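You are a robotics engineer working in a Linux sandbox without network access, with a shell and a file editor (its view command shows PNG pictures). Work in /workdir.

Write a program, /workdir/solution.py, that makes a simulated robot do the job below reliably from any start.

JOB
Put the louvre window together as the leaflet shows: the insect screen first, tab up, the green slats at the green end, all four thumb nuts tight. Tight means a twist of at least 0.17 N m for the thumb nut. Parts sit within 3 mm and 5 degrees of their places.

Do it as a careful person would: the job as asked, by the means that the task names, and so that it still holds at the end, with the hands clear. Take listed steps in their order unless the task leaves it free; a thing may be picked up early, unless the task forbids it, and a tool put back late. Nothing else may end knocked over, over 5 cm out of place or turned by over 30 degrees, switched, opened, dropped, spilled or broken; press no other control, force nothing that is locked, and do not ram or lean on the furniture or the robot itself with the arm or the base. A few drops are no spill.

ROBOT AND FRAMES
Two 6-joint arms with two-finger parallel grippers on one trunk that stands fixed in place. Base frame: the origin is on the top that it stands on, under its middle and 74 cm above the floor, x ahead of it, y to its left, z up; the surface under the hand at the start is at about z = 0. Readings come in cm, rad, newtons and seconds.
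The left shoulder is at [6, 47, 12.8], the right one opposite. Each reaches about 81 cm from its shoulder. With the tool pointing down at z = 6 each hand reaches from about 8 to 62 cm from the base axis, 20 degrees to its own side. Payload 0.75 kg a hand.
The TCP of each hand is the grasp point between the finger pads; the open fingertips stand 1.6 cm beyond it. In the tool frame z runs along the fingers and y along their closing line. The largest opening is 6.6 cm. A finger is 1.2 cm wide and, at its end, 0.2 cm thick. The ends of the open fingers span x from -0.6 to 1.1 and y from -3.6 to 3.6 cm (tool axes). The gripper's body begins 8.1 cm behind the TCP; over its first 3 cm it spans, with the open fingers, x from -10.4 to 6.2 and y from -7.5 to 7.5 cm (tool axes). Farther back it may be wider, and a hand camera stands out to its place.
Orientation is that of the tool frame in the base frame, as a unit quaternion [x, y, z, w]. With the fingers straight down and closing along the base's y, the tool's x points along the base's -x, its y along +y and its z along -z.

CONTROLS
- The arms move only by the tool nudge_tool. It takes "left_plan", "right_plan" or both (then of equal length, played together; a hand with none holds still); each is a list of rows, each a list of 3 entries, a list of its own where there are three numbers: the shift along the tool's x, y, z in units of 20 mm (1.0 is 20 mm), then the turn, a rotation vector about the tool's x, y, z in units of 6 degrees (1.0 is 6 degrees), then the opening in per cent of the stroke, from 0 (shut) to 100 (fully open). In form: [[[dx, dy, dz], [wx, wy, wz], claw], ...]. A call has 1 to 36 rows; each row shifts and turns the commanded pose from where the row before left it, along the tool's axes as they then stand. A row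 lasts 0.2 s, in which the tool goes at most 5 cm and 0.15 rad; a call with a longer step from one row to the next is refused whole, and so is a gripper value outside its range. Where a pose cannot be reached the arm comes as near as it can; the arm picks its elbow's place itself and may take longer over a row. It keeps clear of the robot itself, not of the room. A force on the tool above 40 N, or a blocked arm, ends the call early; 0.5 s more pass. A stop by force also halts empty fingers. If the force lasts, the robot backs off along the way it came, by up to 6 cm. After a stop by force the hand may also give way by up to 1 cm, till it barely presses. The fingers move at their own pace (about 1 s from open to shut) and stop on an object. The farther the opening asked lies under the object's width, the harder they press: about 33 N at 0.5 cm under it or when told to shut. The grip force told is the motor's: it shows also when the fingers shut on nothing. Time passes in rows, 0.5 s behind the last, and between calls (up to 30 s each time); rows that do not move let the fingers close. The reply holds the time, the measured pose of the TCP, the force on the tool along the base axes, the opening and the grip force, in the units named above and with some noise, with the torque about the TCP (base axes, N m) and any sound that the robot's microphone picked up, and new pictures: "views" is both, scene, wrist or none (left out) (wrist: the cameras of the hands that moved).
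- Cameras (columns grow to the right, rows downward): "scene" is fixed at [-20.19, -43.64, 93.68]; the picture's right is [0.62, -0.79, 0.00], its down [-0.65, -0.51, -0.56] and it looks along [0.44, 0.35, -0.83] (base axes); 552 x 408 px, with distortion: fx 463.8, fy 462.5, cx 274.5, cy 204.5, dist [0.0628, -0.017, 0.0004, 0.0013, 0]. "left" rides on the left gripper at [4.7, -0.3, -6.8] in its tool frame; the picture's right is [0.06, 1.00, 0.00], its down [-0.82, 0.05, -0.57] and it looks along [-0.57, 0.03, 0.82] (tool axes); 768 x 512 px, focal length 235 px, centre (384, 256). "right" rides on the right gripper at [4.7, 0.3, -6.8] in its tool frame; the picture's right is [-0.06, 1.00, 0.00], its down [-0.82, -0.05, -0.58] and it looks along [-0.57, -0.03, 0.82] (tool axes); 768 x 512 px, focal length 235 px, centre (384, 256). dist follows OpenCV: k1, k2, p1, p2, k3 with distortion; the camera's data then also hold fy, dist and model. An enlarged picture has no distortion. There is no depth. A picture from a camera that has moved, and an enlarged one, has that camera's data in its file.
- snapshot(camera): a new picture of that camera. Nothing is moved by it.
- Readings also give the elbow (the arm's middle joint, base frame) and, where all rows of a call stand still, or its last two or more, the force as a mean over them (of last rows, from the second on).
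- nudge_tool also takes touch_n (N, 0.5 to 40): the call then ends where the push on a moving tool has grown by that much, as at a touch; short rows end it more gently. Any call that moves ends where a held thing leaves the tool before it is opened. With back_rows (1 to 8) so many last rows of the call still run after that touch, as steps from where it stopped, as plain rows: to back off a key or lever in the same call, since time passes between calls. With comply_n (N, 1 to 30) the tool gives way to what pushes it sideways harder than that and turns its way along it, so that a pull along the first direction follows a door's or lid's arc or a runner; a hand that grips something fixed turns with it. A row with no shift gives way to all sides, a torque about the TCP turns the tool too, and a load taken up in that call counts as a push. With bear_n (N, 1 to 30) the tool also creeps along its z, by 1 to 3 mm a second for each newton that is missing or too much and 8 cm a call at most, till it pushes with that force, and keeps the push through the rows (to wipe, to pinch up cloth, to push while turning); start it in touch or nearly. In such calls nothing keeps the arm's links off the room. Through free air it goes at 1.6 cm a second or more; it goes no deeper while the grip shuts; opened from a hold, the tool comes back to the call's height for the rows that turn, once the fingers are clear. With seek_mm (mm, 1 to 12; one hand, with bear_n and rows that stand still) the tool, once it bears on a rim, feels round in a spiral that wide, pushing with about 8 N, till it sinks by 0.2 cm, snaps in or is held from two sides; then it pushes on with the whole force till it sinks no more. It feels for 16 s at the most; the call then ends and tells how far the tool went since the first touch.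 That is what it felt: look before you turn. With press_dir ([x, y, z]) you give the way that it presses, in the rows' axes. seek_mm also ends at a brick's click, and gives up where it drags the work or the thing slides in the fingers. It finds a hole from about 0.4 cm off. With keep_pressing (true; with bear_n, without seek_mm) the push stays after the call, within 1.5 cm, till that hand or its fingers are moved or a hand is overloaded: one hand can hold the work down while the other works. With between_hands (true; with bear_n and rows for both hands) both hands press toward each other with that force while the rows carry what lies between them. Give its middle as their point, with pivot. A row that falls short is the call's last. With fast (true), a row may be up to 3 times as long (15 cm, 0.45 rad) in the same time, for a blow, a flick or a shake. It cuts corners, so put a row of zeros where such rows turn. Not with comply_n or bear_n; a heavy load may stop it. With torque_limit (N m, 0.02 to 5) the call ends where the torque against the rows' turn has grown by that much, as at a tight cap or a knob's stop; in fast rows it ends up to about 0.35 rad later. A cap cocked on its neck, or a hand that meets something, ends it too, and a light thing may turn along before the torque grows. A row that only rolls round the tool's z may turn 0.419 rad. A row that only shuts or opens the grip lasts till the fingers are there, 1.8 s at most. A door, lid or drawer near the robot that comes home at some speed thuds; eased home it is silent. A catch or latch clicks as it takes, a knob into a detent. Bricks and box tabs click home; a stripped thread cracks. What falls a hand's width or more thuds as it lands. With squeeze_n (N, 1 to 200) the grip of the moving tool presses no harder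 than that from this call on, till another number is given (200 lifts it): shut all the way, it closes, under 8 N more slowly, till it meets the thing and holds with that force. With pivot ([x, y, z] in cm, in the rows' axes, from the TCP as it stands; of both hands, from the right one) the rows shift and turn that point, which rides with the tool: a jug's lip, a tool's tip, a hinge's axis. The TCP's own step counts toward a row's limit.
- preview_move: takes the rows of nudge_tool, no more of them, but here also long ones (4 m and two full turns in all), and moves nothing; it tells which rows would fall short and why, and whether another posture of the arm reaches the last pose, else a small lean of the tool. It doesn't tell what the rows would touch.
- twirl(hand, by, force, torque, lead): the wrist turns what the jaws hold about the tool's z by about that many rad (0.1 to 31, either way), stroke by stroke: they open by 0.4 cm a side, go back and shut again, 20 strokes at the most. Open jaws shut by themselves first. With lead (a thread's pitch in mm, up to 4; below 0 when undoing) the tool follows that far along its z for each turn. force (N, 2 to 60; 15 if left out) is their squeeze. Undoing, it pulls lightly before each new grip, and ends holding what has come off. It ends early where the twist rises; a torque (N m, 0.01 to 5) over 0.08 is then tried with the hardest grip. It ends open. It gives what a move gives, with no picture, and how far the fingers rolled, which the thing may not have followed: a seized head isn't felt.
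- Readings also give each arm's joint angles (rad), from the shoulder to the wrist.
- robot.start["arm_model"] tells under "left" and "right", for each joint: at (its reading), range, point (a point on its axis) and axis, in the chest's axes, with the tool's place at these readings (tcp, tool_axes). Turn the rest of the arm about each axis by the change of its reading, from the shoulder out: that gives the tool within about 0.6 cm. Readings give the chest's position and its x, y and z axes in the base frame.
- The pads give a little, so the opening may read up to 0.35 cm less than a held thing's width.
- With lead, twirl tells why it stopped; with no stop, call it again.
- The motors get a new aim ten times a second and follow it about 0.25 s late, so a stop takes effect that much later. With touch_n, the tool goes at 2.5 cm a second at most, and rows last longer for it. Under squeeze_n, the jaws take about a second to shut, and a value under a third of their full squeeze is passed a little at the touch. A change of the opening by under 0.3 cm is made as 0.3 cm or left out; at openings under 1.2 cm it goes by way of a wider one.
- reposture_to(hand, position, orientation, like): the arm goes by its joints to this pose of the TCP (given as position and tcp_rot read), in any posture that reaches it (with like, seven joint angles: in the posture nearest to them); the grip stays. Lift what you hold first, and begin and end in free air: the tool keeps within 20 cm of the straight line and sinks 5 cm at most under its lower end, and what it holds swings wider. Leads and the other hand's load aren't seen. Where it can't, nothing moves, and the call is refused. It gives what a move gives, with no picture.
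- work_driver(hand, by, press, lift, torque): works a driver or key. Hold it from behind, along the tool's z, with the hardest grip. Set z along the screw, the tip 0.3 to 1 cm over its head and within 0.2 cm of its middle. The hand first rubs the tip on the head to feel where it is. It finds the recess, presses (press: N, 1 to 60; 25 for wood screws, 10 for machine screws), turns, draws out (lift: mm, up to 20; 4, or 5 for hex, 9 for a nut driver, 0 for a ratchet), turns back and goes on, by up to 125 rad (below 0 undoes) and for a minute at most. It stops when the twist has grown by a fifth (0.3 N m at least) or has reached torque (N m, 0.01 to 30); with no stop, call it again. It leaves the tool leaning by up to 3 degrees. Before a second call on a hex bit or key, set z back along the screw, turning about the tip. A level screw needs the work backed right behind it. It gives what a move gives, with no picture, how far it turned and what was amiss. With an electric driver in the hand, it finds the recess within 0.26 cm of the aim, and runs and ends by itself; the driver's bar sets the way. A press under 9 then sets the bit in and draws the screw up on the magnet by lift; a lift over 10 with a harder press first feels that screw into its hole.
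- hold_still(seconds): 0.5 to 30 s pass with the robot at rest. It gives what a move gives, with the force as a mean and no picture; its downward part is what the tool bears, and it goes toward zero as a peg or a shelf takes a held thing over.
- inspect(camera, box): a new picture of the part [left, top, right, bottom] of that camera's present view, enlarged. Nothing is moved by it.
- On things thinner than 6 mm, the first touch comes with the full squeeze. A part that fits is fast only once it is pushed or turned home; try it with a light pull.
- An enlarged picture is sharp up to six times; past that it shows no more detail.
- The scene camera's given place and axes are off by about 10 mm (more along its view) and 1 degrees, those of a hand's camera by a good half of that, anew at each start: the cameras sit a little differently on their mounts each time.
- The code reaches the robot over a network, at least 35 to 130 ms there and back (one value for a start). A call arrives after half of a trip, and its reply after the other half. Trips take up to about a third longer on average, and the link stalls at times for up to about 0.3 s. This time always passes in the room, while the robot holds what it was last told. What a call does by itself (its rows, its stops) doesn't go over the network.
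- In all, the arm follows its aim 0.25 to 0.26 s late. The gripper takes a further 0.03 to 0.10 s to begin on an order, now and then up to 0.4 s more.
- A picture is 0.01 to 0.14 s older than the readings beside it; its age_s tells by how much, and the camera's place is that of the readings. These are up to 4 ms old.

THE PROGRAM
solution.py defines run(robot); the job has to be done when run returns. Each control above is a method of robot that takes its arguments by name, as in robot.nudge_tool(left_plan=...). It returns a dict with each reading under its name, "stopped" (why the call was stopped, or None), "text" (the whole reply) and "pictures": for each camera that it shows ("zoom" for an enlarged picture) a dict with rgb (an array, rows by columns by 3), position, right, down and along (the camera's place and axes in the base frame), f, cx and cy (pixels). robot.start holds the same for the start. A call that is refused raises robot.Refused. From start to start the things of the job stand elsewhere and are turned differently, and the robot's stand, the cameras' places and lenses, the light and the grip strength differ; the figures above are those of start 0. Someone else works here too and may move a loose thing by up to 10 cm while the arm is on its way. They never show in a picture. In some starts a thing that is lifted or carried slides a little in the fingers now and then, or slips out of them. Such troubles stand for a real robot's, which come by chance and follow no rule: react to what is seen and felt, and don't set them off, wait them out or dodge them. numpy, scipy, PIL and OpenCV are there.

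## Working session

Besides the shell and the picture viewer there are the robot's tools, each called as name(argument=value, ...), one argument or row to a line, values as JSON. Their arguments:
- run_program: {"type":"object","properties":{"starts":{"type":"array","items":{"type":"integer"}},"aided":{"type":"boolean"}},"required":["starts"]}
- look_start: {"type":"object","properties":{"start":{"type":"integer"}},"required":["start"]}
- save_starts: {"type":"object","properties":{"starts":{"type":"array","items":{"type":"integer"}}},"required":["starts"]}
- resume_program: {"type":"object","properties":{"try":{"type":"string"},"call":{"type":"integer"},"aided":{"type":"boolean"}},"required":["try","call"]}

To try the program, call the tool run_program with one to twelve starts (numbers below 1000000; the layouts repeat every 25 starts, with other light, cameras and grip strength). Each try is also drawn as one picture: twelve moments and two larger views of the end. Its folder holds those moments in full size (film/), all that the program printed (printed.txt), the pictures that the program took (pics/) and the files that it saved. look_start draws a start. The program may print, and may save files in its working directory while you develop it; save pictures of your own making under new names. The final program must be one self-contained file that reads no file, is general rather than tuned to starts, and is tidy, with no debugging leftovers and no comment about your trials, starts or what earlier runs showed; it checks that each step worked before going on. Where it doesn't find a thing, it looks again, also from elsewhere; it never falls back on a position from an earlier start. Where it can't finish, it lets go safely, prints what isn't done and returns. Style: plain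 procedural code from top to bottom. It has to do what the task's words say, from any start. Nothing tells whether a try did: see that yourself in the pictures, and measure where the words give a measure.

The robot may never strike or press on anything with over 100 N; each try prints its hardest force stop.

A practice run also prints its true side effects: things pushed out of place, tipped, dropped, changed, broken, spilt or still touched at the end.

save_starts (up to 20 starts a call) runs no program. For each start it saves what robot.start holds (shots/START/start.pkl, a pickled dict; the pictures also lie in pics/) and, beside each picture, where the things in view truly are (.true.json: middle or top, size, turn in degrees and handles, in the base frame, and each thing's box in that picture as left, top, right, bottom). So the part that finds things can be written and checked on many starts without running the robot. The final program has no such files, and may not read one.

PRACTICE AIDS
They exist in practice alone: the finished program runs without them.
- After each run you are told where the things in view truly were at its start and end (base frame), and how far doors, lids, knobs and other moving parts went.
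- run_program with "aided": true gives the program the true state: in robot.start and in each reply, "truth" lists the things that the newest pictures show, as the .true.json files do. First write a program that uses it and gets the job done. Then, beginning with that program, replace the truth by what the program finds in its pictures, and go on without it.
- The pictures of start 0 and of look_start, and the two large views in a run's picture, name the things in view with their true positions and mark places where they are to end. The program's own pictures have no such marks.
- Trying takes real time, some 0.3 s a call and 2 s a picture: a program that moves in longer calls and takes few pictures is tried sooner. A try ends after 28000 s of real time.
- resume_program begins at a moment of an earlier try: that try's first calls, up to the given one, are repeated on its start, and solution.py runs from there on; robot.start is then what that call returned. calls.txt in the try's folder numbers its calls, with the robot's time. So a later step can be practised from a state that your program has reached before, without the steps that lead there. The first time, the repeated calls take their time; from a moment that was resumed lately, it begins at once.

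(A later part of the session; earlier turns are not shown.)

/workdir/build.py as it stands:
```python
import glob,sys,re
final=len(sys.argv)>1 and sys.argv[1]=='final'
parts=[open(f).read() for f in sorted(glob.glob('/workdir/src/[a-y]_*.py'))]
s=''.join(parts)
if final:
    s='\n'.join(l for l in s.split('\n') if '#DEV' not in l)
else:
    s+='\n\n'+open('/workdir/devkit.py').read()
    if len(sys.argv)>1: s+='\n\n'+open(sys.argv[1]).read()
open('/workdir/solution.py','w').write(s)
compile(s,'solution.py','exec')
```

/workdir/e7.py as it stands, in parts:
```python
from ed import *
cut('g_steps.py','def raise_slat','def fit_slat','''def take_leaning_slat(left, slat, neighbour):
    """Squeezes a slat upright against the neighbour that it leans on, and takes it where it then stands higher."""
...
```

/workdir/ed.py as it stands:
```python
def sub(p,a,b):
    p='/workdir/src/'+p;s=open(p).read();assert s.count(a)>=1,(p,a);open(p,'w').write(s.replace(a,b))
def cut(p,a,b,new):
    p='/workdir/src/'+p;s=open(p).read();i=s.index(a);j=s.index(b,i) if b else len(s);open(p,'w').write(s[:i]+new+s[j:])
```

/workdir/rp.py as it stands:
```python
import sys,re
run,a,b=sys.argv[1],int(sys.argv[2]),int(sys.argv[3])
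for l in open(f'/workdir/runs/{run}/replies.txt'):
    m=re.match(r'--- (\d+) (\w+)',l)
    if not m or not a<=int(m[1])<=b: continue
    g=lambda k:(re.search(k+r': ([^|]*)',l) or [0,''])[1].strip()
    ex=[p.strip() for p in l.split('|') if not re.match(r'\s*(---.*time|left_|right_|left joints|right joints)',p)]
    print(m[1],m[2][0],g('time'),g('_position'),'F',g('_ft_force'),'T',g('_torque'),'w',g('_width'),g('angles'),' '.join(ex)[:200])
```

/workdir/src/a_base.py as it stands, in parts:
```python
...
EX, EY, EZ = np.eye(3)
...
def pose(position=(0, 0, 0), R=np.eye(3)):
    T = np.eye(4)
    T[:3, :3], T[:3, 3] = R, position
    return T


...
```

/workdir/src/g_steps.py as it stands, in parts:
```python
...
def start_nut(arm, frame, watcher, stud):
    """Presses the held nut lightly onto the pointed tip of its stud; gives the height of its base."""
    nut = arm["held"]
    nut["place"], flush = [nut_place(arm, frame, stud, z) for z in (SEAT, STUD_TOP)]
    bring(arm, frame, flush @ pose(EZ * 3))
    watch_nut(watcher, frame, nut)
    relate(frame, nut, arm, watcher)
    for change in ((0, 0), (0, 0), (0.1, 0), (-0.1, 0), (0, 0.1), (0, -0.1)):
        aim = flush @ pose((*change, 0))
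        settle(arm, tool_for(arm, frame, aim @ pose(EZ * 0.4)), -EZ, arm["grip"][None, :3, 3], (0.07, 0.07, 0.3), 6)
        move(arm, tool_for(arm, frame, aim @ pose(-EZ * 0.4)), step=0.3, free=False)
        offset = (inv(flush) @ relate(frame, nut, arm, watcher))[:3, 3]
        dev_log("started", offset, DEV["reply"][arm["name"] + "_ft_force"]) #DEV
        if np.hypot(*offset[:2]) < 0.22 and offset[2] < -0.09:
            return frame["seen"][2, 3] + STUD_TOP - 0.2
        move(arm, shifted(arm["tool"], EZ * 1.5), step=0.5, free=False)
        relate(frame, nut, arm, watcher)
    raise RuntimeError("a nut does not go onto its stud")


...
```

```bash
cd /workdir && awk '$1>=596 && $1<=640' runs/060_start89/log.txt | grep -v "  settle\|spot" | cut -c1-190; python3 rp.py 060_start89 606 613 | cut -c1-170; echo; awk '$1>=676 && $1<=712' runs/060_start77/log.txt | grep -v "  settle" | cut -c1-170
```

```text
 602 1226.3 gripped nut [0.08 0.08 0.13]
 603 1227.8   width 2.31
 609 1239.2 relate nut ((0.70 570) (0.80 51)) off place [0.01 -0.19 4.00] [-0.24 -0.30 0.07] grip [-0.06 0.00 1.81] [0.66 -0.01 -0.00] frame [25.72 -4.89 0.07] [-0.08 -0.10 -88.04]
 612 1245.4 STOP right stopped in row 4 (right hand): the force on the tool passed its limit at 40 N (the readings are from after the stop); the commanded pose is now the measured one
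 613 1246.9 NOTE retry the right hand was stopped on its way
 630 1287.9 relate nut ((0.70 569) (0.82 51)) off place [-0.00 -0.19 3.75] [-0.37 0.22 -0.17] grip [-0.06 0.00 1.82] [0.37 -0.05 0.00] frame [25.72 -4.77 0.07] [-0.03 -0.03 -88.13]
 636 1298.9 relate nut ((0.70 517) (0.82 53)) off place [-0.07 -0.06 0.58] [-0.67 0.16 -0.25] grip [-0.05 -0.00 1.82] [0.52 -0.07 0.00] frame [25.73 -4.75 0.01] [-0.04 -0.12 -88.13]
 636 1298.9 started [-0.07 -0.06 -0.22] (-1.80 -4.40 18.20)
 637 1302.6 stroke [16.54 -15.28 10.39] 2.29 2.31 (-2.50 -4.70 16.10) (-0.20 0.01 0.04)
606 r 1232.7 [16.95, -15.79, 13.78] F [0.3, -0.8, -1.5] T [0.07, -0.05, 0.05] w 2.31 [1.243, -0.047, 0.0, 1.934, -0.017, 1.255, -0.415] 
607 l 1237.7 [19.08, -0.43, 19.36] F [-1.0, 3.2, -0.9] T [0.12, 0.04, -0.07] w 6.6 [1.154, 0.073, 0.0, 1.784, 0.604, 0.695, -0.862] 
608 l 1238.5 [19.11, -0.44, 19.35] F [0.4, -1.5, -1.0] T [-0.04, 0.01, 0.04] w 6.6 [1.154, 0.073, 0.0, 1.784, 0.599, 0.695, -0.86] 
609 r 1239.2 [16.93, -15.75, 13.85] F [0.1, -0.8, 0.0] T [0.05, 0.01, 0.01] w 2.31 [1.243, -0.047, 0.0, 1.93, -0.016, 1.255, -0.415] 
610 r 1242.1 [16.82, -15.68, 10.92] F [-0.8, -0.2, 1.7] T [-0.12, -0.04, 0.03] w 2.31 [1.243, -0.012, 0.0, 1.993, -0.009, 1.159, -0.417] 
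611 r 1244.7 [16.86, -15.58, 11.09] F [0.6, 1.0, 2.2] T [-0.09, 0.01, 0.02] w 2.31 [1.246, -0.016, 0.0, 1.993, -0.016, 1.154, -0.41] 
612 r 1245.4 [16.86, -15.61, 11.08] F [-0.5, -0.1, -1.5] T [0.06, 0.0, -0.05] w 2.31 [1.246, -0.016, 0.0, 1.993, -0.014, 1.155, -0.412] 
613 r 1246.9 [16.84, -15.48, 10.52] F [-0.7, 0.7, -0.3] T [0.09, -0.05, -0.02] w 2.31 [1.244, -0.003, 0.0, 1.998, -0.009, 1.14, -0.41] stops so far: 1, the hardest at 40 

 684 1374.9   nut 0.86 [9.02 23.29 0.00] 
 684 1374.9   nut 0.50 [8.97 23.12 0.00] OVER
 687 1380.8   nut 0.90 [8.96 23.39 0.00] 
 687 1380.8   nut 0.50 [8.99 23.24 0.00] OVER
 687 1380.8 approach [8.96 23.39 0.00] -82.85 0.00
 690 1386.0 spot nut 24.20 ((0.04 44 [8.14 23.68] 0.00))
 690 1386.0 NOTE retry the nut is no longer where it was
 698 1401.9 spot frame 147.40 ((0.74 266 [24.90 -4.16] -87.13) (0.74 266 [24.88 -4.17] -87.07) (0.74 266 [24.88 -4.17] -87.04))
 703 1413.0   nut 0.87 [14.37 29.47 0.00] 
 706 1417.4   nut 0.88 [14.61 29.50 0.00] 
 706 1417.4   nut 0.47 [14.67 29.35 0.00] OVER
 706 1417.4 approach [14.61 29.50 0.00] -63.79 0.00
 709 1422.8 spot nut 24.20 ((0.77 44 [14.68 29.43] 0.00) (0.77 44 [14.68 29.43] 0.00))
 712 1427.2 spot nut 24.20 ((0.61 44 [14.74 29.44] 0.00))
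 712 1427.2 gripped nut [-0.04 -0.11 0.01]
```

```bash
cd /workdir && python3 - <<'EOF'
import glob,re,numpy as np
F=[];Z=[];S=[]
for f in glob.glob('runs/0[56]*/log.txt'):
    for l in open(f):
        if ' started ' in l:
            v=list(map(float,re.findall(r'-?\d+\.\d+',l)[1:]));F.append(v[5]);Z.append(v[2])
        if ' stroke ' in l:
            v=list(map(float,re.findall(r'-?\d+\.\d+',l)[1:]));S.append(v[7])
print(len(F),np.percentile(F,[0,5,25,50,75,95,100]),np.percentile(Z,[0,5,25,50,75,95,100]),np.percentile(S,[0,5,25,50,75,95,100]))
EOF
grep -h "force on the tool passed" runs/0[456]*/log.txt | cut -c1-100; grep -B1 "force on the tool passed" runs/0[456]*/log.txt | cut -c1-110
```

```text
96 [-0.9    3.55   9.375 11.85  13.4   15.275 18.2  ] [-0.34   -0.2825 -0.23   -0.2    -0.17   -0.0325  0.04  ] [-7.9   -1.6   -0.375  0.2    1.475 10.39  17.9  ]
 275  576.2 STOP left stopped in row 9 (left hand): the force on the tool passed its limit at 50 N (
 300  630.3 STOP left stopped in row 11 (left hand): the force on the tool passed its limit at 44 N 
 326  688.2 STOP left stopped in row 8 (left hand): the force on the tool passed its limit at 49 N (
 352  744.9 STOP left stopped in row 8 (left hand): the force on the tool passed its limit at 50 N (
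 377  798.5 STOP left stopped in row 11 (left hand): the force on the tool passed its limit at 42 N 
 361  722.8 STOP right stopped in row 8 (right hand): the force on the tool passed its limit at 44 N
 385  771.3 STOP right stopped in row 9 (right hand): the force on the tool passed its limit at 46 N
 409  819.7 STOP right stopped in row 8 (right hand): the force on the tool passed its limit at 46 N
 432  866.1 STOP right stopped in row 10 (right hand): the force on the tool passed its limit at 41 
 456  914.6 STOP right stopped in row 8 (right hand): the force on the tool passed its limit at 44 N
 383  785.4 STOP right stopped in row 9 (right hand): the force on the tool passed its limit at 43 N
 407  834.8 STOP right stopped in row 8 (right hand): the force on the tool passed its limit at 47 N
 430  881.7 STOP right stopped in row 9 (right hand): the force on the tool passed its limit at 43 N
 454  931.0 STOP right stopped in row 9 (right hand): the force on the tool passed its limit at 44 N
 477  977.8 STOP right stopped in row 10 (right hand): the force on the tool passed its limit at 43 
 921 1833.5 STOP left stopped in row 7 (left hand): the force on the tool passed its limit at 47 N (
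 941 1872.8 STOP left stopped in row 7 (left hand): the force on the tool passed its limit at 49 N (
 962 1915.1 STOP left stopped in row 7 (left hand): the force on the tool passed its limit at 47 N (
 982 1954.2 STOP left stopped in row 7 (left hand): the force on the tool passed its limit at 48 N (
1003 1996.6 STOP left stopped in row 8 (left hand): the force on the tool passed its limit at 48 N (
 158  327.0 STOP left stopped in row 5 (left hand): the force on the tool passed its limit at 42 N (
 250  512.4 STOP left stopped in row 15 (left hand): the force on the tool passed its limit at 46 N 
 335  685.7 STOP left stopped in row 3 (left hand): the force on the tool passed its limit at 48 N (
 259  535.8 STOP left stopped in row 16 (left hand): the force on the tool passed its limit at 40 N 
 612 1245.4 STOP right stopped in row 4 (right hand): the force on the tool passed its limit at 40 N
runs/045_start8/log.txt- 275  576.2   settle [0.13 0.03 0.51] [9.14 -14.66 -6.15 11.11 16.51 -5.80]
runs/045_start8/log.txt: 275  576.2 STOP left stopped in row 9 (left hand): the force on the tool passed its l
--
runs/045_start8/log.txt- 300  630.3 spot slat 51.15 ((0.93 94 [13.46 22.82] -96.42))
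runs/045_start8/log.txt: 300  630.3 STOP left stopped in row 11 (left hand): the force on the tool passed its 
--
runs/045_start8/log.txt- 326  688.2   settle [0.24 0.05 0.48] [8.66 -13.34 -6.15 10.12 10.92 -9.89]
runs/045_start8/log.txt: 326  688.2 STOP left stopped in row 8 (left hand): the force on the tool passed its l
--
runs/045_start8/log.txt- 352  744.9   settle [0.07 0.00 0.50] [9.83 -15.62 -3.83 6.95 16.67 -1.36]
runs/045_start8/log.txt: 352  744.9 STOP left stopped in row 8 (left hand): the force on the tool passed its l
--
runs/045_start8/log.txt- 377  798.5 spot slat 51.15 ((0.92 93 [13.45 22.80] -96.48))
runs/045_start8/log.txt: 377  798.5 STOP left stopped in row 11 (left hand): the force on the tool passed its 
--
runs/049_start5/log.txt- 361  722.8   settle [0.06 0.20 0.60] [5.30 -16.67 -4.24 6.09 6.27 -5.35]
runs/049_start5/log.txt: 361  722.8 STOP right stopped in row 8 (right hand): the force on the tool passed its
--
runs/049_start5/log.txt- 385  771.3   settle [0.06 0.18 0.61] [4.77 -16.41 -5.18 5.82 8.13 -4.04]
runs/049_start5/log.txt: 385  771.3 STOP right stopped in row 9 (right hand): the force on the tool passed its
--
runs/049_start5/log.txt- 409  819.7   settle [0.03 0.19 0.59] [7.72 -16.77 -3.34 3.03 6.45 2.97]
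runs/049_start5/log.txt: 409  819.7 STOP right stopped in row 8 (right hand): the force on the tool passed its
--
runs/049_start5/log.txt- 432  866.1   settle [0.06 0.09 0.54] [1.15 -14.52 -5.43 7.17 9.70 -5.85]
runs/049_start5/log.txt: 432  866.1 STOP right stopped in row 10 (right hand): the force on the tool passed it
--
runs/049_start5/log.txt- 456  914.6   settle [0.04 0.19 0.60] [6.69 -15.66 -5.03 4.31 8.49 0.52]
runs/049_start5/log.txt: 456  914.6 STOP right stopped in row 8 (right hand): the force on the tool passed its
--
runs/049_start9/log.txt- 383  785.4   settle [0.06 0.30 0.73] [10.72 -16.70 -5.48 7.36 9.88 -1.27]
runs/049_start9/log.txt: 383  785.4 STOP right stopped in row 9 (right hand): the force on the tool passed its
--
runs/049_start9/log.txt- 407  834.8   settle [0.21 0.10 0.66] [8.01 -18.07 -1.70 9.03 17.69 -3.13]
runs/049_start9/log.txt: 407  834.8 STOP right stopped in row 8 (right hand): the force on the tool passed its
--
runs/049_start9/log.txt- 430  881.7   settle [0.15 0.19 0.72] [7.44 -15.85 -7.26 5.35 11.19 -7.10]
runs/049_start9/log.txt: 430  881.7 STOP right stopped in row 9 (right hand): the force on the tool passed its
--
runs/049_start9/log.txt- 454  931.0   settle [0.07 0.19 0.74] [8.56 -16.07 -7.59 6.77 14.97 -4.62]
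runs/049_start9/log.txt: 454  931.0 STOP right stopped in row 9 (right hand): the force on the tool passed its
--
runs/049_start9/log.txt- 477  977.8   settle [0.14 0.21 0.70] [4.70 -16.12 -6.34 10.37 8.23 -12.47]
runs/049_start9/log.txt: 477  977.8 STOP right stopped in row 10 (right hand): the force on the tool passed it
--
runs/054_start10/log.txt- 921 1833.5 spot nut 24.20 ((0.61 44 [14.09 5.60] 0.00) (0.61 44 [14.09 5.60] 0.00))
runs/054_start10/log.txt: 921 1833.5 STOP left stopped in row 7 (left hand): the force on the tool passed its 
--
runs/054_start10/log.txt- 941 1872.8 spot nut 24.20 ((0.65 44 [14.09 5.60] 0.00) (0.65 44 [14.09 5.60] 0.00))
runs/054_start10/log.txt: 941 1872.8 STOP left stopped in row 7 (left hand): the force on the tool passed its 
--
runs/054_start10/log.txt- 962 1915.1   settle [0.08 0.17 1.82] [-2.54 -43.16 0.13 -3.63 21.39 -22.46]
runs/054_start10/log.txt: 962 1915.1 STOP left stopped in row 7 (left hand): the force on the tool passed its 
--
runs/054_start10/log.txt- 982 1954.2 spot nut 24.20 ((0.64 44 [14.07 5.59] 0.00) (0.64 44 [14.07 5.59] 0.00))
runs/054_start10/log.txt: 982 1954.2 STOP left stopped in row 7 (left hand): the force on the tool passed its 
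--
runs/054_start10/log.txt-1003 1996.6   settle [0.11 0.22 1.69] [-3.95 -39.52 -0.82 -2.98 25.90 -23.50]
runs/054_start10/log.txt:1003 1996.6 STOP left stopped in row 8 (left hand): the force on the tool passed its 
--
runs/054_start12/log.txt- 158  327.0 spot slat 51.15 ((0.90 81 [26.64 22.69] -85.83))
runs/054_start12/log.txt: 158  327.0 STOP left stopped in row 5 (left hand): the force on the tool passed its 
--
runs/056_start60/log.txt- 250  512.4 left slat [13.97 30.31 19.25]
runs/056_start60/log.txt: 250  512.4 STOP left stopped in row 15 (left hand): the force on the tool passed its
--
runs/059_start77/log.txt- 335  685.7   width 5.26
runs/059_start77/log.txt: 335  685.7 STOP left stopped in row 3 (left hand): the force on the tool passed its 
--
runs/059_start81/log.txt- 258  527.9   bearing [-0.09 -0.25 0.84] (1.00 -0.70 2.00)
runs/059_start81/log.txt: 259  535.8 STOP left stopped in row 16 (left hand): the force on the tool passed its
--
runs/060_start89/log.txt- 611 1244.7   settle [0.01 0.04 0.04] [3.82 -4.59 4.30 -4.23 -5.41 5.62]
runs/060_start89/log.txt: 612 1245.4 STOP right stopped in row 4 (right hand): the force on the tool passed it
```

```bash
cd /workdir && python3 - <<'EOF'
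from ed import *
sub('g_steps.py','aim @ pose(-EZ * 0.4)), step=0.3, free=False)','aim @ pose(-EZ * 0.4)), step=0.15, free=False)')
EOF
python3 build.py
```

```text
(no output)
```

run_program(
  starts=[102,103,106,107,109,114,116,120,124,125,136,137],
)

```text
start 102: the program ran to its end; ended at 1435 s after 698 calls; force stops 0; side effects: none; picture: runs/061_start102/film.png
truly, at the start (base frame, cm): louvre frame middle [34.0, -1.9, 4.4], turned -88.0 degrees; insect screen middle [26.7, -23.7, 1.0], turned -86.0 degrees; white slat middle [20.5, 21.5, 3.3], turned -90.0 degrees; white slat middle [28.9, 21.5, 3.3], turned -90.0 degrees; white slat middle [33.1, 21.5, 3.3], turned -90.0 degrees; white slat middle [41.5, 21.5, 3.3], turned -90.0 degrees; green slat middle [24.7, 21.5, 3.3], turned -90.0 degrees; green slat middle [37.3, 21.5, 3.3], turned -90.0 degrees; cover strip middle [39.1, -38.9, 1.6], turned -85.0 degrees; cover strip middle [39.6, -45.1, 1.6], turned -85.0 degrees; thumb nut middle [8.6, 23.8, 0.8], turned 42.0 degrees; thumb nut middle [24.5, 37.7, 0.8], turned -95.0 degrees; thumb nut middle [46.5, 32.4, 0.8], turned -130.0 degrees; thumb nut middle [39.1, 41.1, 0.8], turned 157.0 degrees; slat board middle [31.0, 21.5, 0.9], turned -90.0 degrees; leaflet middle [66.7, -12.9, 13.3], turned -91.0 degrees
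truly, at the end (base frame, cm): louvre frame middle [24.1, -4.3, 4.4], turned -179.0 degrees; insect screen middle [24.2, -4.3, 1.5], turned -179.0 degrees; white slat middle [24.1, -6.2, 4.8], turned 1.0 degrees; white slat middle [24.1, -2.3, 4.8], turned 1.0 degrees; white slat middle [24.1, 1.6, 4.8], turned 1.0 degrees; white slat middle [23.9, 5.5, 4.8], turned 1.0 degrees; green slat middle [24.4, -14.0, 4.8], turned 1.0 degrees; green slat middle [24.2, -10.1, 4.8], turned 1.0 degrees; cover strip middle [33.6, -4.0, 7.6], turned 1.0 degrees; cover strip middle [14.5, -4.4, 7.6], turned 1.0 degrees; thumb nut middle [14.4, 5.5, 8.8], turned 21.0 degrees; thumb nut middle [14.8, -14.5, 8.8], turned -180.0 degrees; thumb nut middle [33.8, -14.0, 8.8], turned 143.0 degrees; thumb nut middle [33.4, 6.0, 8.8], turned 52.0 degrees; corroded impeller middle [26.0, 48.0, 1.2], turned -70.0 degrees; cover nut middle [27.7, 62.3, 16.7], turned -90.0 degrees
The louvre window is together.
twists ['0.42', '0.38', '0.38', '0.44'] entered 10 gripped 16 started 5 |  137  295.2 NOTE retry the slat is not where it should be

start 103: the program ran to its end; ended at 1488 s after 743 calls; force stops 0; side effects: none; picture: runs/061_start103/film.png
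truly, at the start (base frame, cm): louvre frame middle [30.5, -7.6, 4.4], turned -82.0 degrees; insect screen middle [36.0, -31.2, 1.0], turned -96.0 degrees; white slat middle [16.2, 17.2, 3.3], turned -91.0 degrees; white slat middle [24.6, 17.1, 3.3], turned -91.0 degrees; white slat middle [28.8, 17.0, 3.3], turned -91.0 degrees; white slat middle [37.2, 16.9, 3.3], turned -91.0 degrees; green slat middle [20.4, 17.1, 3.3], turned -91.0 degrees; green slat middle [33.0, 17.0, 3.3], turned -91.0 degrees; cover strip middle [32.4, -45.8, 1.6], turned -97.0 degrees; cover strip middle [31.6, -51.9, 1.6], turned -97.0 degrees; thumb nut middle [7.9, 23.5, 0.8], turned 39.0 degrees; thumb nut middle [31.7, 35.0, 0.8], turned -99.0 degrees; thumb nut middle [32.0, 29.8, 0.8], turned -82.0 degrees; thumb nut middle [38.5, 34.0, 0.8], turned -167.0 degrees; slat board middle [26.7, 17.1, 0.9], turned -91.0 degrees; leaflet middle [64.0, -17.1, 13.3], turned -93.0 degrees
truly, at the end (base frame, cm): louvre frame middle [25.5, -8.1, 4.4], turned -173.0 degrees; insect screen middle [25.6, -8.1, 1.5], turned -173.0 degrees; white slat middle [25.7, -10.0, 4.8], turned 7.0 degrees; white slat middle [25.3, -6.1, 4.8], turned 7.0 degrees; white slat middle [24.8, -2.2, 4.8], turned 7.0 degrees; white slat middle [24.3, 1.7, 4.8], turned 7.0 degrees; green slat middle [26.7, -17.7, 4.8], turned 7.0 degrees; green slat middle [26.2, -13.8, 4.8], turned 7.0 degrees; cover strip middle [35.0, -6.8, 7.6], turned 7.0 degrees; cover strip middle [16.1, -9.2, 7.6], turned 7.0 degrees; thumb nut middle [14.8, 0.6, 8.8], turned 19.0 degrees; thumb nut middle [17.3, -19.2, 8.8], turned -170.0 degrees; thumb nut middle [33.7, 3.0, 8.8], turned -120.0 degrees; thumb nut middle [36.2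, -16.8, 8.8], turned 102.0 degrees; corroded impeller middle [26.0, 43.0, 1.2], turned -70.0 degrees; strip rest middle [32.0, -48.8, 0.6], turned -97.0 degrees
The louvre window is together.
twists ['0.32', '0.32', '0.31', '0.31'] entered 10 gripped 16 started 9 |  529 1061.9 NOTE retry the nut is no longer where it was

start 106: the program ran to its end; ended at 1436 s after 695 calls; force stops 0; side effects: none; picture: runs/061_start106/film.png
truly, at the start (base frame, cm): louvre frame middle [25.3, -4.4, 4.4], turned -89.0 degrees; insect screen middle [28.1, -25.7, 1.0], turned -90.0 degrees; white slat middle [15.5, 20.5, 3.3], turned -84.0 degrees; white slat middle [23.9, 21.3, 3.3], turned -84.0 degrees; white slat middle [28.0, 21.7, 3.3], turned -84.0 degrees; white slat middle [36.4, 22.5, 3.3], turned -84.0 degrees; green slat middle [19.7, 20.9, 3.3], turned -84.0 degrees; green slat middle [32.2, 22.1, 3.3], turned -84.0 degrees; cover strip middle [33.0, -41.3, 1.6], turned -94.0 degrees; cover strip middle [32.6, -47.5, 1.6], turned -94.0 degrees; thumb nut middle [24.9, 40.5, 0.8], turned 141.0 degrees; thumb nut middle [12.3, 36.5, 0.8], turned -117.0 degrees; thumb nut middle [28.4, 35.6, 0.8], turned -102.0 degrees; thumb nut middle [53.2, 24.1, 0.8], turned -161.0 degrees; slat board middle [26.0, 21.5, 0.9], turned -84.0 degrees; leaflet middle [54.6, -10.6, 13.3], turned -91.0 degrees
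truly, at the end (base frame, cm): louvre frame middle [24.7, -4.8, 4.4], turned -176.0 degrees; insect screen middle [24.8, -4.7, 1.5], turned -176.0 degrees; white slat middle [24.9, -6.7, 4.8], turned 4.0 degrees; white slat middle [24.5, -2.8, 4.8], turned 4.0 degrees; white slat middle [24.4, 1.1, 4.8], turned 4.0 degrees; white slat middle [24.1, 5.0, 4.8], turned 4.0 degrees; green slat middle [25.4, -14.5, 4.8], turned 4.0 degrees; green slat middle [25.1, -10.6, 4.8], turned 4.0 degrees; cover strip middle [34.3, -4.0, 7.6], turned 4.0 degrees; cover strip middle [15.2, -5.5, 7.6], turned 4.0 degrees; thumb nut middle [15.9, -15.4, 8.8], turned 61.0 degrees; thumb nut middle [34.9, -14.1, 8.8], turned -98.0 degrees; thumb nut middle [33.5, 5.9, 8.8], turned -155.0 degrees; thumb nut middle [14.6, 4.6, 8.8], turned 118.0 degrees; corroded impeller middle [21.0, 48.0, 1.2], turned -70.0 degrees; strip rest middle [32.8, -44.4, 0.6], turned -94.0 degrees
The louvre window is together.
twists ['0.36', '0.39', '0.32', '0.32'] entered 10 gripped 17 started 4 |  491 1008.6 NOTE to the board [11.73 36.20] -16.00 0

start 107: the program ran to its end; ended at 1367 s after 681 calls; force stops 0; side effects: none; picture: runs/061_start107/film.png
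truly, at the start (base frame, cm): louvre frame middle [36.5, -4.0, 4.4], turned -88.0 degrees; insect screen middle [36.7, -26.2, 1.0], turned -93.0 degrees; white slat middle [20.5, 19.4, 3.3], turned -88.0 degrees; white slat middle [28.9, 19.7, 3.3], turned -88.0 degrees; white slat middle [33.1, 19.8, 3.3], turned -88.0 degrees; white slat middle [41.5, 20.0, 3.3], turned -88.0 degrees; green slat middle [24.7, 19.6, 3.3], turned -88.0 degrees; green slat middle [37.3, 19.9, 3.3], turned -88.0 degrees; cover strip middle [36.6, -42.9, 1.6], turned -85.0 degrees; cover strip middle [37.1, -49.1, 1.6], turned -85.0 degrees; thumb nut middle [16.1, 37.2, 0.8], turned 38.0 degrees; thumb nut middle [24.5, 33.7, 0.8], turned -82.0 degrees; thumb nut middle [34.8, 38.8, 0.8], turned -96.0 degrees; thumb nut middle [53.1, 30.5, 0.8], turned -53.0 degrees; slat board middle [31.0, 19.7, 0.9], turned -88.0 degrees; corroded impeller middle [26.0, 48.0, 1.2], turned -70.0 degrees
truly, at the end (base frame, cm): louvre frame middle [24.5, -6.2, 4.4], turned 179.0 degrees; insect screen middle [24.6, -6.3, 1.5], turned 179.0 degrees; white slat middle [24.4, -8.1, 4.8], turned -1.0 degrees; white slat middle [24.6, -4.2, 4.8], turned -1.0 degrees; white slat middle [24.7, -0.3, 4.8], turned -1.0 degrees; white slat middle [24.7, 3.6, 4.8], turned -1.0 degrees; green slat middle [24.3, -15.9, 4.8], turned -1.0 degrees; green slat middle [24.3, -12.0, 4.8], turned -1.0 degrees; cover strip middle [34.0, -6.3, 7.6], turned -1.0 degrees; cover strip middle [14.9, -5.9, 7.6], turned -1.0 degrees; thumb nut middle [15.2, 4.0, 8.8], turned 9.0 degrees; thumb nut middle [14.8, -16.0, 8.8], turned -166.0 degrees; thumb nut middle [34.2, 3.6, 8.8], turned 173.0 degrees; thumb nut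 middle [33.8, -16.4, 8.8], turned -163.0 degrees; corroded impeller middle [26.0, 48.0, 1.2], turned -70.0 degrees; strip rest middle [36.8, -46.0, 0.6], turned -85.0 degrees
The louvre window is together.
twists ['0.39', '0.42', '0.38', '0.39'] entered 10 gripped 17 started 4 |  581 1167.0 NOTE to the board [17.30 37.13] -8.00 0

start 109: the program ran to its end; ended at 1497 s after 728 calls; force stops 0; side effects: none; picture: runs/061_start109/film.png
truly, at the start (base frame, cm): louvre frame middle [36.6, -3.6, 4.4], turned -93.0 degrees; insect screen middle [38.8, -25.4, 1.0], turned -89.0 degrees; white slat middle [26.3, 21.8, 3.3], turned -95.0 degrees; white slat middle [34.7, 21.1, 3.3], turned -95.0 degrees; white slat middle [38.8, 20.8, 3.3], turned -95.0 degrees; white slat middle [47.2, 20.1, 3.3], turned -95.0 degrees; green slat middle [30.5, 21.5, 3.3], turned -95.0 degrees; green slat middle [43.0, 20.5, 3.3], turned -95.0 degrees; cover strip middle [36.3, -39.8, 1.6], turned -79.0 degrees; cover strip middle [37.5, -45.9, 1.6], turned -79.0 degrees; thumb nut middle [17.4, 26.0, 0.8], turned -122.0 degrees; thumb nut middle [19.9, 32.0, 0.8], turned -101.0 degrees; thumb nut middle [22.7, 38.6, 0.8], turned -128.0 degrees; thumb nut middle [33.9, 38.1, 0.8], turned 160.0 degrees; slat board middle [36.7, 21.0, 0.9], turned -95.0 degrees; leaflet middle [66.3, -13.4, 13.3], turned -85.0 degrees
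truly, at the end (base frame, cm): louvre frame middle [23.9, -5.7, 4.4], turned 176.0 degrees; insect screen middle [24.1, -5.9, 1.5], turned 176.0 degrees; white slat middle [23.9, -7.6, 4.8], turned -4.0 degrees; white slat middle [24.0, -3.7, 4.8], turned -4.0 degrees; white slat middle [24.3, 0.2, 4.8], turned -4.0 degrees; white slat middle [24.5, 4.1, 4.8], turned -4.0 degrees; green slat middle [23.3, -15.4, 4.8], turned -4.0 degrees; green slat middle [23.5, -11.5, 4.8], turned -4.0 degrees; cover strip middle [33.4, -6.2, 7.6], turned -3.0 degrees; cover strip middle [14.4, -5.1, 7.6], turned -4.0 degrees; thumb nut middle [15.1, 4.8, 8.8], turned -146.0 degrees; thumb nut middle [13.8, -15.1, 8.8], turned 136.0 degrees; thumb nut middle [34.0, 3.7, 8.8], turned 60.0 degrees; corroded impeller middle [26.0, 48.0, 1.2], turned -70.0 degrees; strip rest middle [36.9, -42.8, 0.6], turned -79.0 degrees; slat board middle [36.6, 21.0, 0.9], turned -94.0 degrees
The louvre window is together.
twists ['0.41', '0.43', '0.44', '0.44'] entered 10 gripped 17 started 5 |  492 1017.5 NOTE retry the nut is no longer where it was ;  629 1285.4 NOTE to the board [18.30 38.58] -8.00 0

start 114: the program ran to its end; ended at 766 s after 376 calls; force stops 0; side effects: none; picture: runs/061_start114/film.png
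truly, at the start (base frame, cm): louvre frame middle [33.2, -3.0, 4.4], turned 99.0 degrees; insect screen middle [35.0, -25.2, 1.0], turned -90.0 degrees; white slat middle [20.5, 21.5, 3.3], turned -90.0 degrees; white slat middle [28.9, 21.5, 3.3], turned -90.0 degrees; white slat middle [33.1, 21.5, 3.3], turned -90.0 degrees; white slat middle [41.5, 21.5, 3.3], turned -90.0 degrees; green slat middle [24.7, 21.5, 3.3], turned -90.0 degrees; green slat middle [37.3, 21.5, 3.3], turned -90.0 degrees; cover strip middle [33.7, -37.4, 1.6], turned -86.0 degrees; cover strip middle [34.1, -43.6, 1.6], turned -86.0 degrees; thumb nut middle [18.5, 36.2, 0.8], turned 100.0 degrees; thumb nut middle [29.1, 38.3, 0.8], turned 3.0 degrees; thumb nut middle [46.3, 29.5, 0.8], turned -85.0 degrees; thumb nut middle [55.1, 32.8, 0.8], turned -174.0 degrees; slat board middle [31.0, 21.5, 0.9], turned -90.0 degrees; leaflet middle [63.1, -17.6, 13.3], turned -87.0 degrees
truly, at the end (base frame, cm): louvre frame middle [33.1, -3.1, 4.4], turned 99.0 degrees; insect screen middle [35.1, -25.1, 1.0], turned -91.0 degrees; white slat middle [20.5, 21.5, 3.3], turned -90.0 degrees; white slat middle [28.9, 21.5, 3.3], turned -90.0 degrees; white slat middle [33.1, 21.5, 3.3], turned -90.0 degrees; white slat middle [41.5, 21.5, 3.3], turned -90.0 degrees; green slat middle [24.7, 21.5, 3.3], turned -90.0 degrees; green slat middle [37.3, 21.5, 3.3], turned -90.0 degrees; cover strip middle [33.7, -37.4, 1.6], turned -86.0 degrees; cover strip middle [34.1, -43.6, 1.6], turned -86.0 degrees; thumb nut middle [18.5, 36.2, 0.8], turned 100.0 degrees; thumb nut middle [29.1, 38.3, 0.8], turned 3.0 degrees; thumb nut middle [46.3, 29.5, 0.8], turned -85.0 degrees; thumb nut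 middle [55.1, 32.8, 0.8], turned -174.0 degrees; strip rest middle [33.9, -40.5, 0.6], turned -86.0 degrees; corroded impeller middle [26.0, 48.0, 1.2], turned -70.0 degrees
Stopped, as the screen does not go into the frame. Not done: the insect screen, the slats, the cover strips, the thumb nuts.
twists [] entered 42 gripped 1 started 0 |   86  191.2 NOTE slid screen [0.02 0.36 0.54] [1.27 -0.34 0.31] ;   88  194.4 NOTE slid screen [-0.02 -0.37 -0.54] [-1.37 0.23 -0.31] ;  103  219.6 NOTE retry the screen does not go into the frame ;  154  321.2 NOTE retry the screen does not go into the frame ;  205  421.0 NOTE retry the screen does not go into the frame ;  256  521.7 NOTE retry the screen does not go into the frame ;  307  619.0 NOTE retry the screen does not go into the frame ;  359  721.3 NOTE retry the screen does not go into the frame ;  359  721.3 FAILED the screen does not go into the frame

start 116: the program ran to its end; ended at 1400 s after 687 calls; force stops 0; side effects: none; picture: runs/061_start116/film.png
truly, at the start (base frame, cm): louvre frame middle [33.2, -3.2, 4.4], turned -91.0 degrees; insect screen middle [38.1, -28.4, 1.0], turned -89.0 degrees; white slat middle [26.7, 20.7, 3.3], turned -89.0 degrees; white slat middle [35.1, 20.8, 3.3], turned -89.0 degrees; white slat middle [39.3, 20.9, 3.3], turned -89.0 degrees; white slat middle [47.7, 21.0, 3.3], turned -89.0 degrees; green slat middle [30.9, 20.8, 3.3], turned -89.0 degrees; green slat middle [43.5, 20.9, 3.3], turned -89.0 degrees; cover strip middle [36.7, -41.9, 1.6], turned -82.0 degrees; cover strip middle [37.5, -48.0, 1.6], turned -82.0 degrees; thumb nut middle [18.6, 38.1, 0.8], turned 83.0 degrees; thumb nut middle [29.1, 33.9, 0.8], turned -79.0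 degrees; thumb nut middle [36.0, 40.6, 0.8], turned -105.0 degrees; thumb nut middle [37.1, 35.4, 0.8], turned -59.0 degrees; slat board middle [37.2, 20.9, 0.9], turned -89.0 degrees; corroded impeller middle [26.0, 48.0, 1.2], turned -70.0 degrees
truly, at the end (base frame, cm): louvre frame middle [25.2, -4.7, 4.4], turned -176.0 degrees; insect screen middle [25.3, -4.8, 1.5], turned -176.0 degrees; white slat middle [25.4, -6.6, 4.8], turned 4.0 degrees; white slat middle [25.1, -2.7, 4.8], turned 4.0 degrees; white slat middle [24.8, 1.2, 4.8], turned 4.0 degrees; white slat middle [24.6, 5.0, 4.8], turned 4.0 degrees; green slat middle [25.7, -14.4, 4.8], turned 4.0 degrees; green slat middle [25.5, -10.5, 4.8], turned 4.0 degrees; cover strip middle [34.7, -4.0, 7.6], turned 4.0 degrees; cover strip middle [15.6, -5.2, 7.6], turned 4.0 degrees; thumb nut middle [15.1, 4.6, 8.8], turned 58.0 degrees; thumb nut middle [35.3, -14.1, 8.8], turned -101.0 degrees; thumb nut middle [16.3, -15.3, 8.8], turned 160.0 degrees; thumb nut middle [34.0, 5.9, 8.8], turned -115.0 degrees; corroded impeller middle [26.0, 48.0, 1.2], turned -70.0 degrees; strip rest middle [37.1, -45.0, 0.6], turned -82.0 degrees
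The louvre window is together.
twists ['0.32', '0.41', '0.30', '0.30'] entered 10 gripped 17 started 4 |  593 1202.8 NOTE to the board [17.98 38.12] -8.00 0

start 120: the program ran to its end; ended at 1388 s after 674 calls; force stops 0; side effects: none; picture: runs/061_start120/film.png
truly, at the start (base frame, cm): louvre frame middle [33.9, -1.9, 4.4], turned -89.0 degrees; insect screen middle [35.9, -25.0, 1.0], turned 97.0 degrees; white slat middle [23.7, 20.8, 3.3], turned -91.0 degrees; white slat middle [32.1, 20.7, 3.3], turned -91.0 degrees; white slat middle [36.3, 20.7, 3.3], turned -91.0 degrees; white slat middle [44.7, 20.6, 3.3], turned -91.0 degrees; green slat middle [27.9, 20.8, 3.3], turned -91.0 degrees; green slat middle [40.5, 20.7, 3.3], turned -91.0 degrees; cover strip middle [45.0, -39.8, 1.6], turned -94.0 degrees; cover strip middle [44.6, -46.0, 1.6], turned -94.0 degrees; thumb nut middle [15.0, 34.0, 0.8], turned 4.0 degrees; thumb nut middle [27.5, 38.2, 0.8], turned -109.0 degrees; thumb nut middle [36.6, 37.9, 0.8], turned -103.0 degrees; thumb nut middle [42.7, 36.3, 0.8], turned -126.0 degrees; slat board middle [34.2, 20.7, 0.9], turned -91.0 degrees; leaflet middle [66.7, -13.1, 13.3], turned -93.0 degrees
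truly, at the end (base frame, cm): louvre frame middle [25.7, -5.7, 4.4], turned 180.0 degrees; insect screen middle [25.8, -5.8, 1.5], turned 0.0 degrees; white slat middle [25.7, -7.6, 4.8], turned 0.0 degrees; white slat middle [25.7, -3.7, 4.8], turned 0.0 degrees; white slat middle [25.8, 0.2, 4.8], turned 0.0 degrees; white slat middle [25.7, 4.1, 4.8], turned 0.0 degrees; green slat middle [25.6, -15.4, 4.8], turned 0.0 degrees; green slat middle [25.6, -11.5, 4.8], turned 0.0 degrees; cover strip middle [35.2, -5.7, 7.6], turned -1.0 degrees; cover strip middle [16.2, -5.6, 7.6], turned 0.0 degrees; thumb nut middle [16.3, 4.4, 8.8], turned -49.0 degrees; thumb nut middle [35.1, -15.8, 8.8], turned 168.0 degrees; thumb nut middle [35.3, 4.2, 8.8], turned 164.0 degrees; thumb nut middle [16.1, -15.6, 8.8], turned 145.0 degrees; corroded impeller middle [26.0, 48.0, 1.2], turned -70.0 degrees; cover nut middle [27.7, 62.3, 16.7], turned -90.0 degrees
The louvre window is together.
twists ['0.37', '0.32', '0.34', '0.33'] entered 10 gripped 16 started 4 |

start 124: the program ran to its end; ended at 1492 s after 715 calls; force stops 0; side effects: none; picture: runs/061_start124/film.png
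truly, at the start (base frame, cm): louvre frame middle [30.1, -7.9, 4.4], turned -90.0 degrees; insect screen middle [31.7, -32.2, 1.0], turned -86.0 degrees; white slat middle [21.6, 15.1, 3.3], turned -87.0 degrees; white slat middle [30.0, 15.5, 3.3], turned -87.0 degrees; white slat middle [34.2, 15.8, 3.3], turned -87.0 degrees; white slat middle [42.6, 16.2, 3.3], turned -87.0 degrees; green slat middle [25.8, 15.3, 3.3], turned -87.0 degrees; green slat middle [38.4, 16.0, 3.3], turned -87.0 degrees; cover strip middle [36.8, -45.9, 1.6], turned -93.0 degrees; cover strip middle [36.4, -52.1, 1.6], turned -93.0 degrees; thumb nut middle [16.1, 30.3, 0.8], turned -78.0 degrees; thumb nut middle [20.9, 34.1, 0.8], turned -85.0 degrees; thumb nut middle [40.2, 32.8, 0.8], turned -102.0 degrees; thumb nut middle [49.7, 39.0, 0.8], turned -168.0 degrees; slat board middle [32.1, 15.7, 0.9], turned -87.0 degrees; corroded impeller middle [26.0, 43.0, 1.2], turned -70.0 degrees
truly, at the end (base frame, cm): louvre frame middle [24.2, -10.3, 4.4], turned -174.0 degrees; insect screen middle [24.4, -10.3, 1.5], turned -174.0 degrees; white slat middle [24.5, -12.2, 4.8], turned 6.0 degrees; white slat middle [24.0, -8.3, 4.8], turned 6.0 degrees; white slat middle [23.6, -4.4, 4.8], turned 6.0 degrees; white slat middle [23.2, -0.5, 4.8], turned 6.0 degrees; green slat middle [25.2, -19.9, 4.8], turned 6.0 degrees; green slat middle [24.8, -16.1, 4.8], turned 6.0 degrees; cover strip middle [33.7, -9.3, 7.6], turned 6.0 degrees; cover strip middle [14.8, -11.3, 7.6], turned 6.0 degrees; thumb nut middle [13.7, -1.4, 8.8], turned -124.0 degrees; thumb nut middle [15.9, -21.2, 8.8], turned -151.0 degrees; thumb nut middle [32.6, 0.7, 8.8], turned -179.0 degrees; thumb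 nut middle [34.8, -19.2, 8.8], turned 90.0 degrees; corroded impeller middle [26.0, 43.0, 1.2], turned -70.0 degrees; cover nut middle [19.6, 62.0, 16.7], turned -90.0 degrees
The louvre window is together.
twists ['0.30', '0.39', '0.39', '0.34'] entered 10 gripped 18 started 4 |   57  134.2 STOP right stopped in row 6 (right hand): the held thing left the tool; the commanded po ;   58  135.9 NOTE lost screen [31.68 -32.29 5.04] from [31.64 -32.44 0.04] ;   58  135.9 NOTE retry the screen slipped out of the fingers ;   74  166.3 NOTE located screen (0.82 432) [31.63 -32.42 0.06] [-0.11 0.25 2.73]

start 125: the program ran to its end; ended at 1474 s after 721 calls; force stops 0; side effects: none; picture: runs/061_start125/film.png
truly, at the start (base frame, cm): louvre frame middle [33.8, -4.6, 4.4], turned -90.0 degrees; insect screen middle [32.8, -26.6, 1.0], turned -87.0 degrees; white slat middle [19.1, 20.6, 3.3], turned -93.0 degrees; white slat middle [27.5, 20.2, 3.3], turned -93.0 degrees; white slat middle [31.7, 20.0, 3.3], turned -93.0 degrees; white slat middle [40.1, 19.6, 3.3], turned -93.0 degrees; green slat middle [23.3, 20.4, 3.3], turned -93.0 degrees; green slat middle [35.9, 19.8, 3.3], turned -93.0 degrees; cover strip middle [33.5, -40.0, 1.6], turned -96.0 degrees; cover strip middle [32.9, -46.2, 1.6], turned -96.0 degrees; thumb nut middle [11.8, 23.3, 0.8], turned -134.0 degrees; thumb nut middle [38.9, 38.7, 0.8], turned -74.0 degrees; thumb nut middle [33.8, 36.3, 0.8], turned -80.0 degrees; thumb nut middle [50.6, 24.6, 0.8], turned -155.0 degrees; slat board middle [29.6, 20.1, 0.9], turned -93.0 degrees; leaflet middle [62.9, -14.0, 13.3], turned -93.0 degrees
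truly, at the end (base frame, cm): louvre frame middle [25.3, -6.2, 4.4], turned 178.0 degrees; insect screen middle [25.4, -6.4, 1.5], turned 178.0 degrees; white slat middle [25.3, -8.1, 4.8], turned -2.0 degrees; white slat middle [25.5, -4.2, 4.8], turned -2.0 degrees; white slat middle [25.6, -0.3, 4.8], turned -2.0 degrees; white slat middle [25.7, 3.6, 4.8], turned -2.0 degrees; green slat middle [24.9, -15.9, 4.8], turned -2.0 degrees; green slat middle [25.1, -12.0, 4.8], turned -2.0 degrees; cover strip middle [15.8, -5.7, 7.6], turned -2.0 degrees; cover strip middle [34.7, -6.5, 7.6], turned -3.0 degrees; thumb nut middle [16.2, 4.1, 8.8], turned -153.0 degrees; thumb nut middle [15.4, -15.8, 8.8], turned -155.0 degrees; thumb nut middle [35.2, 3.4, 8.8], turned -154.0 degrees; corroded impeller middle [26.0, 48.0, 1.2], turned -70.0 degrees; strip rest middle [33.2, -43.1, 0.6], turned -96.0 degrees; slat board middle [29.4, 20.2, 0.9], turned -92.0 degrees
The louvre window is together.
twists ['0.32', '0.30', '0.41', '0.33'] entered 10 gripped 16 started 5 |  406  830.7 NOTE retry the nut is no longer where it was

start 136: the program ran to its end; ended at 1482 s after 711 calls; force stops 0; side effects: none; picture: runs/061_start136/film.png
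truly, at the start (base frame, cm): louvre frame middle [28.4, -2.8, 4.4], turned -83.0 degrees; insect screen middle [28.1, -28.1, 1.0], turned -91.0 degrees; white slat middle [15.9, 22.2, 3.3], turned -93.0 degrees; white slat middle [24.2, 21.8, 3.3], turned -93.0 degrees; white slat middle [28.4, 21.5, 3.3], turned -93.0 degrees; white slat middle [36.8, 21.1, 3.3], turned -93.0 degrees; green slat middle [20.0, 22.0, 3.3], turned -93.0 degrees; green slat middle [32.6, 21.3, 3.3], turned -93.0 degrees; cover strip middle [33.6, -41.7, 1.6], turned -81.0 degrees; cover strip middle [34.6, -47.8, 1.6], turned -81.0 degrees; thumb nut middle [1.4, 26.8, 0.8], turned 87.0 degrees; thumb nut middle [19.0, 39.1, 0.8], turned -125.0 degrees; thumb nut middle [39.5, 35.9, 0.8], turned -125.0 degrees; thumb nut middle [46.1, 30.3, 0.8], turned 65.0 degrees; leaflet middle [57.1, -14.3, 13.3], turned -83.0 degrees; slat board middle [26.3, 21.6, 0.9], turned -93.0 degrees
truly, at the end (base frame, cm): louvre frame middle [24.4, -2.9, 4.4], turned -175.0 degrees; insect screen middle [24.5, -2.8, 1.5], turned -175.0 degrees; white slat middle [24.6, -4.8, 4.8], turned 5.0 degrees; white slat middle [24.1, -1.0, 4.8], turned 5.0 degrees; white slat middle [24.0, 2.9, 4.8], turned 5.0 degrees; white slat middle [23.7, 6.8, 4.8], turned 5.0 degrees; green slat middle [25.1, -12.6, 4.8], turned 5.0 degrees; green slat middle [24.8, -8.7, 4.8], turned 5.0 degrees; cover strip middle [33.8, -2.1, 7.6], turned 5.0 degrees; cover strip middle [14.9, -3.6, 7.6], turned 5.0 degrees; thumb nut middle [14.1, 6.3, 8.8], turned 86.0 degrees; thumb nut middle [15.7, -13.7, 8.8], turned -165.0 degrees; thumb nut middle [33.1, 7.8, 8.8], turned 147.0 degrees; corroded impeller middle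 [21.0, 48.0, 1.2], turned -70.0 degrees; strip rest middle [34.1, -44.8, 0.6], turned -81.0 degrees; slat board middle [26.2, 21.7, 0.9], turned -93.0 degrees
The louvre window is together.
twists ['0.34', '0.40', '0.35', '0.34'] entered 10 gripped 18 started 4 |   92  204.6 NOTE retry the frame could not be turned ;  410  851.0 NOTE to the board [19.10 39.37] -8.00 0

start 137: the program ran to its end; ended at 1423 s after 691 calls; force stops 0; side effects: none; picture: runs/061_start137/film.png
truly, at the start (base frame, cm): louvre frame middle [31.9, -2.1, 4.4], turned -94.0 degrees; insect screen middle [30.6, -25.1, 1.0], turned -90.0 degrees; white slat middle [20.6, 21.4, 3.3], turned -86.0 degrees; white slat middle [29.0, 21.9, 3.3], turned -86.0 degrees; white slat middle [33.1, 22.2, 3.3], turned -86.0 degrees; white slat middle [41.5, 22.8, 3.3], turned -86.0 degrees; green slat middle [24.8, 21.7, 3.3], turned -86.0 degrees; green slat middle [37.3, 22.5, 3.3], turned -86.0 degrees; cover strip middle [36.3, -39.9, 1.6], turned -81.0 degrees; cover strip middle [37.2, -46.0, 1.6], turned -81.0 degrees; thumb nut middle [12.3, 33.6, 0.8], turned -148.0 degrees; thumb nut middle [21.9, 38.0, 0.8], turned -72.0 degrees; thumb nut middle [36.0, 37.1, 0.8], turned -112.0 degrees; thumb nut middle [48.8, 23.7, 0.8], turned 146.0 degrees; slat board middle [31.1, 22.1, 0.9], turned -86.0 degrees; corroded impeller middle [26.0, 48.0, 1.2], turned -70.0 degrees
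truly, at the end (base frame, cm): louvre frame middle [25.1, -5.4, 4.4], turned 178.0 degrees; insect screen middle [25.3, -5.5, 1.5], turned 178.0 degrees; white slat middle [25.1, -7.3, 4.8], turned -2.0 degrees; white slat middle [25.1, -3.4, 4.8], turned -2.0 degrees; white slat middle [25.3, 0.5, 4.8], turned -2.0 degrees; white slat middle [25.4, 4.4, 4.8], turned -2.0 degrees; green slat middle [24.7, -15.1, 4.8], turned -2.0 degrees; green slat middle [25.0, -11.2, 4.8], turned -2.0 degrees; cover strip middle [34.7, -5.6, 7.6], turned -2.0 degrees; cover strip middle [15.7, -5.1, 7.6], turned -2.0 degrees; thumb nut middle [16.0, 4.9, 8.8], turned -158.0 degrees; thumb nut middle [15.3, -15.1, 8.8], turned -159.0 degrees; corroded impeller middle [26.0, 48.0, 1.2], turned -70.0 degrees; strip rest middle [36.8, -42.9, 0.6], turned -81.0 degrees; slat board middle [30.7, 22.1, 0.9], turned -86.0 degrees; cover nut middle [27.7, 62.3, 16.7], turned -90.0 degrees
The louvre window is together.
twists ['0.41', '0.36', '0.50', '0.41'] entered 10 gripped 17 started 4 |  597 1216.6 NOTE to the board [12.08 33.67] -8.00 0
```

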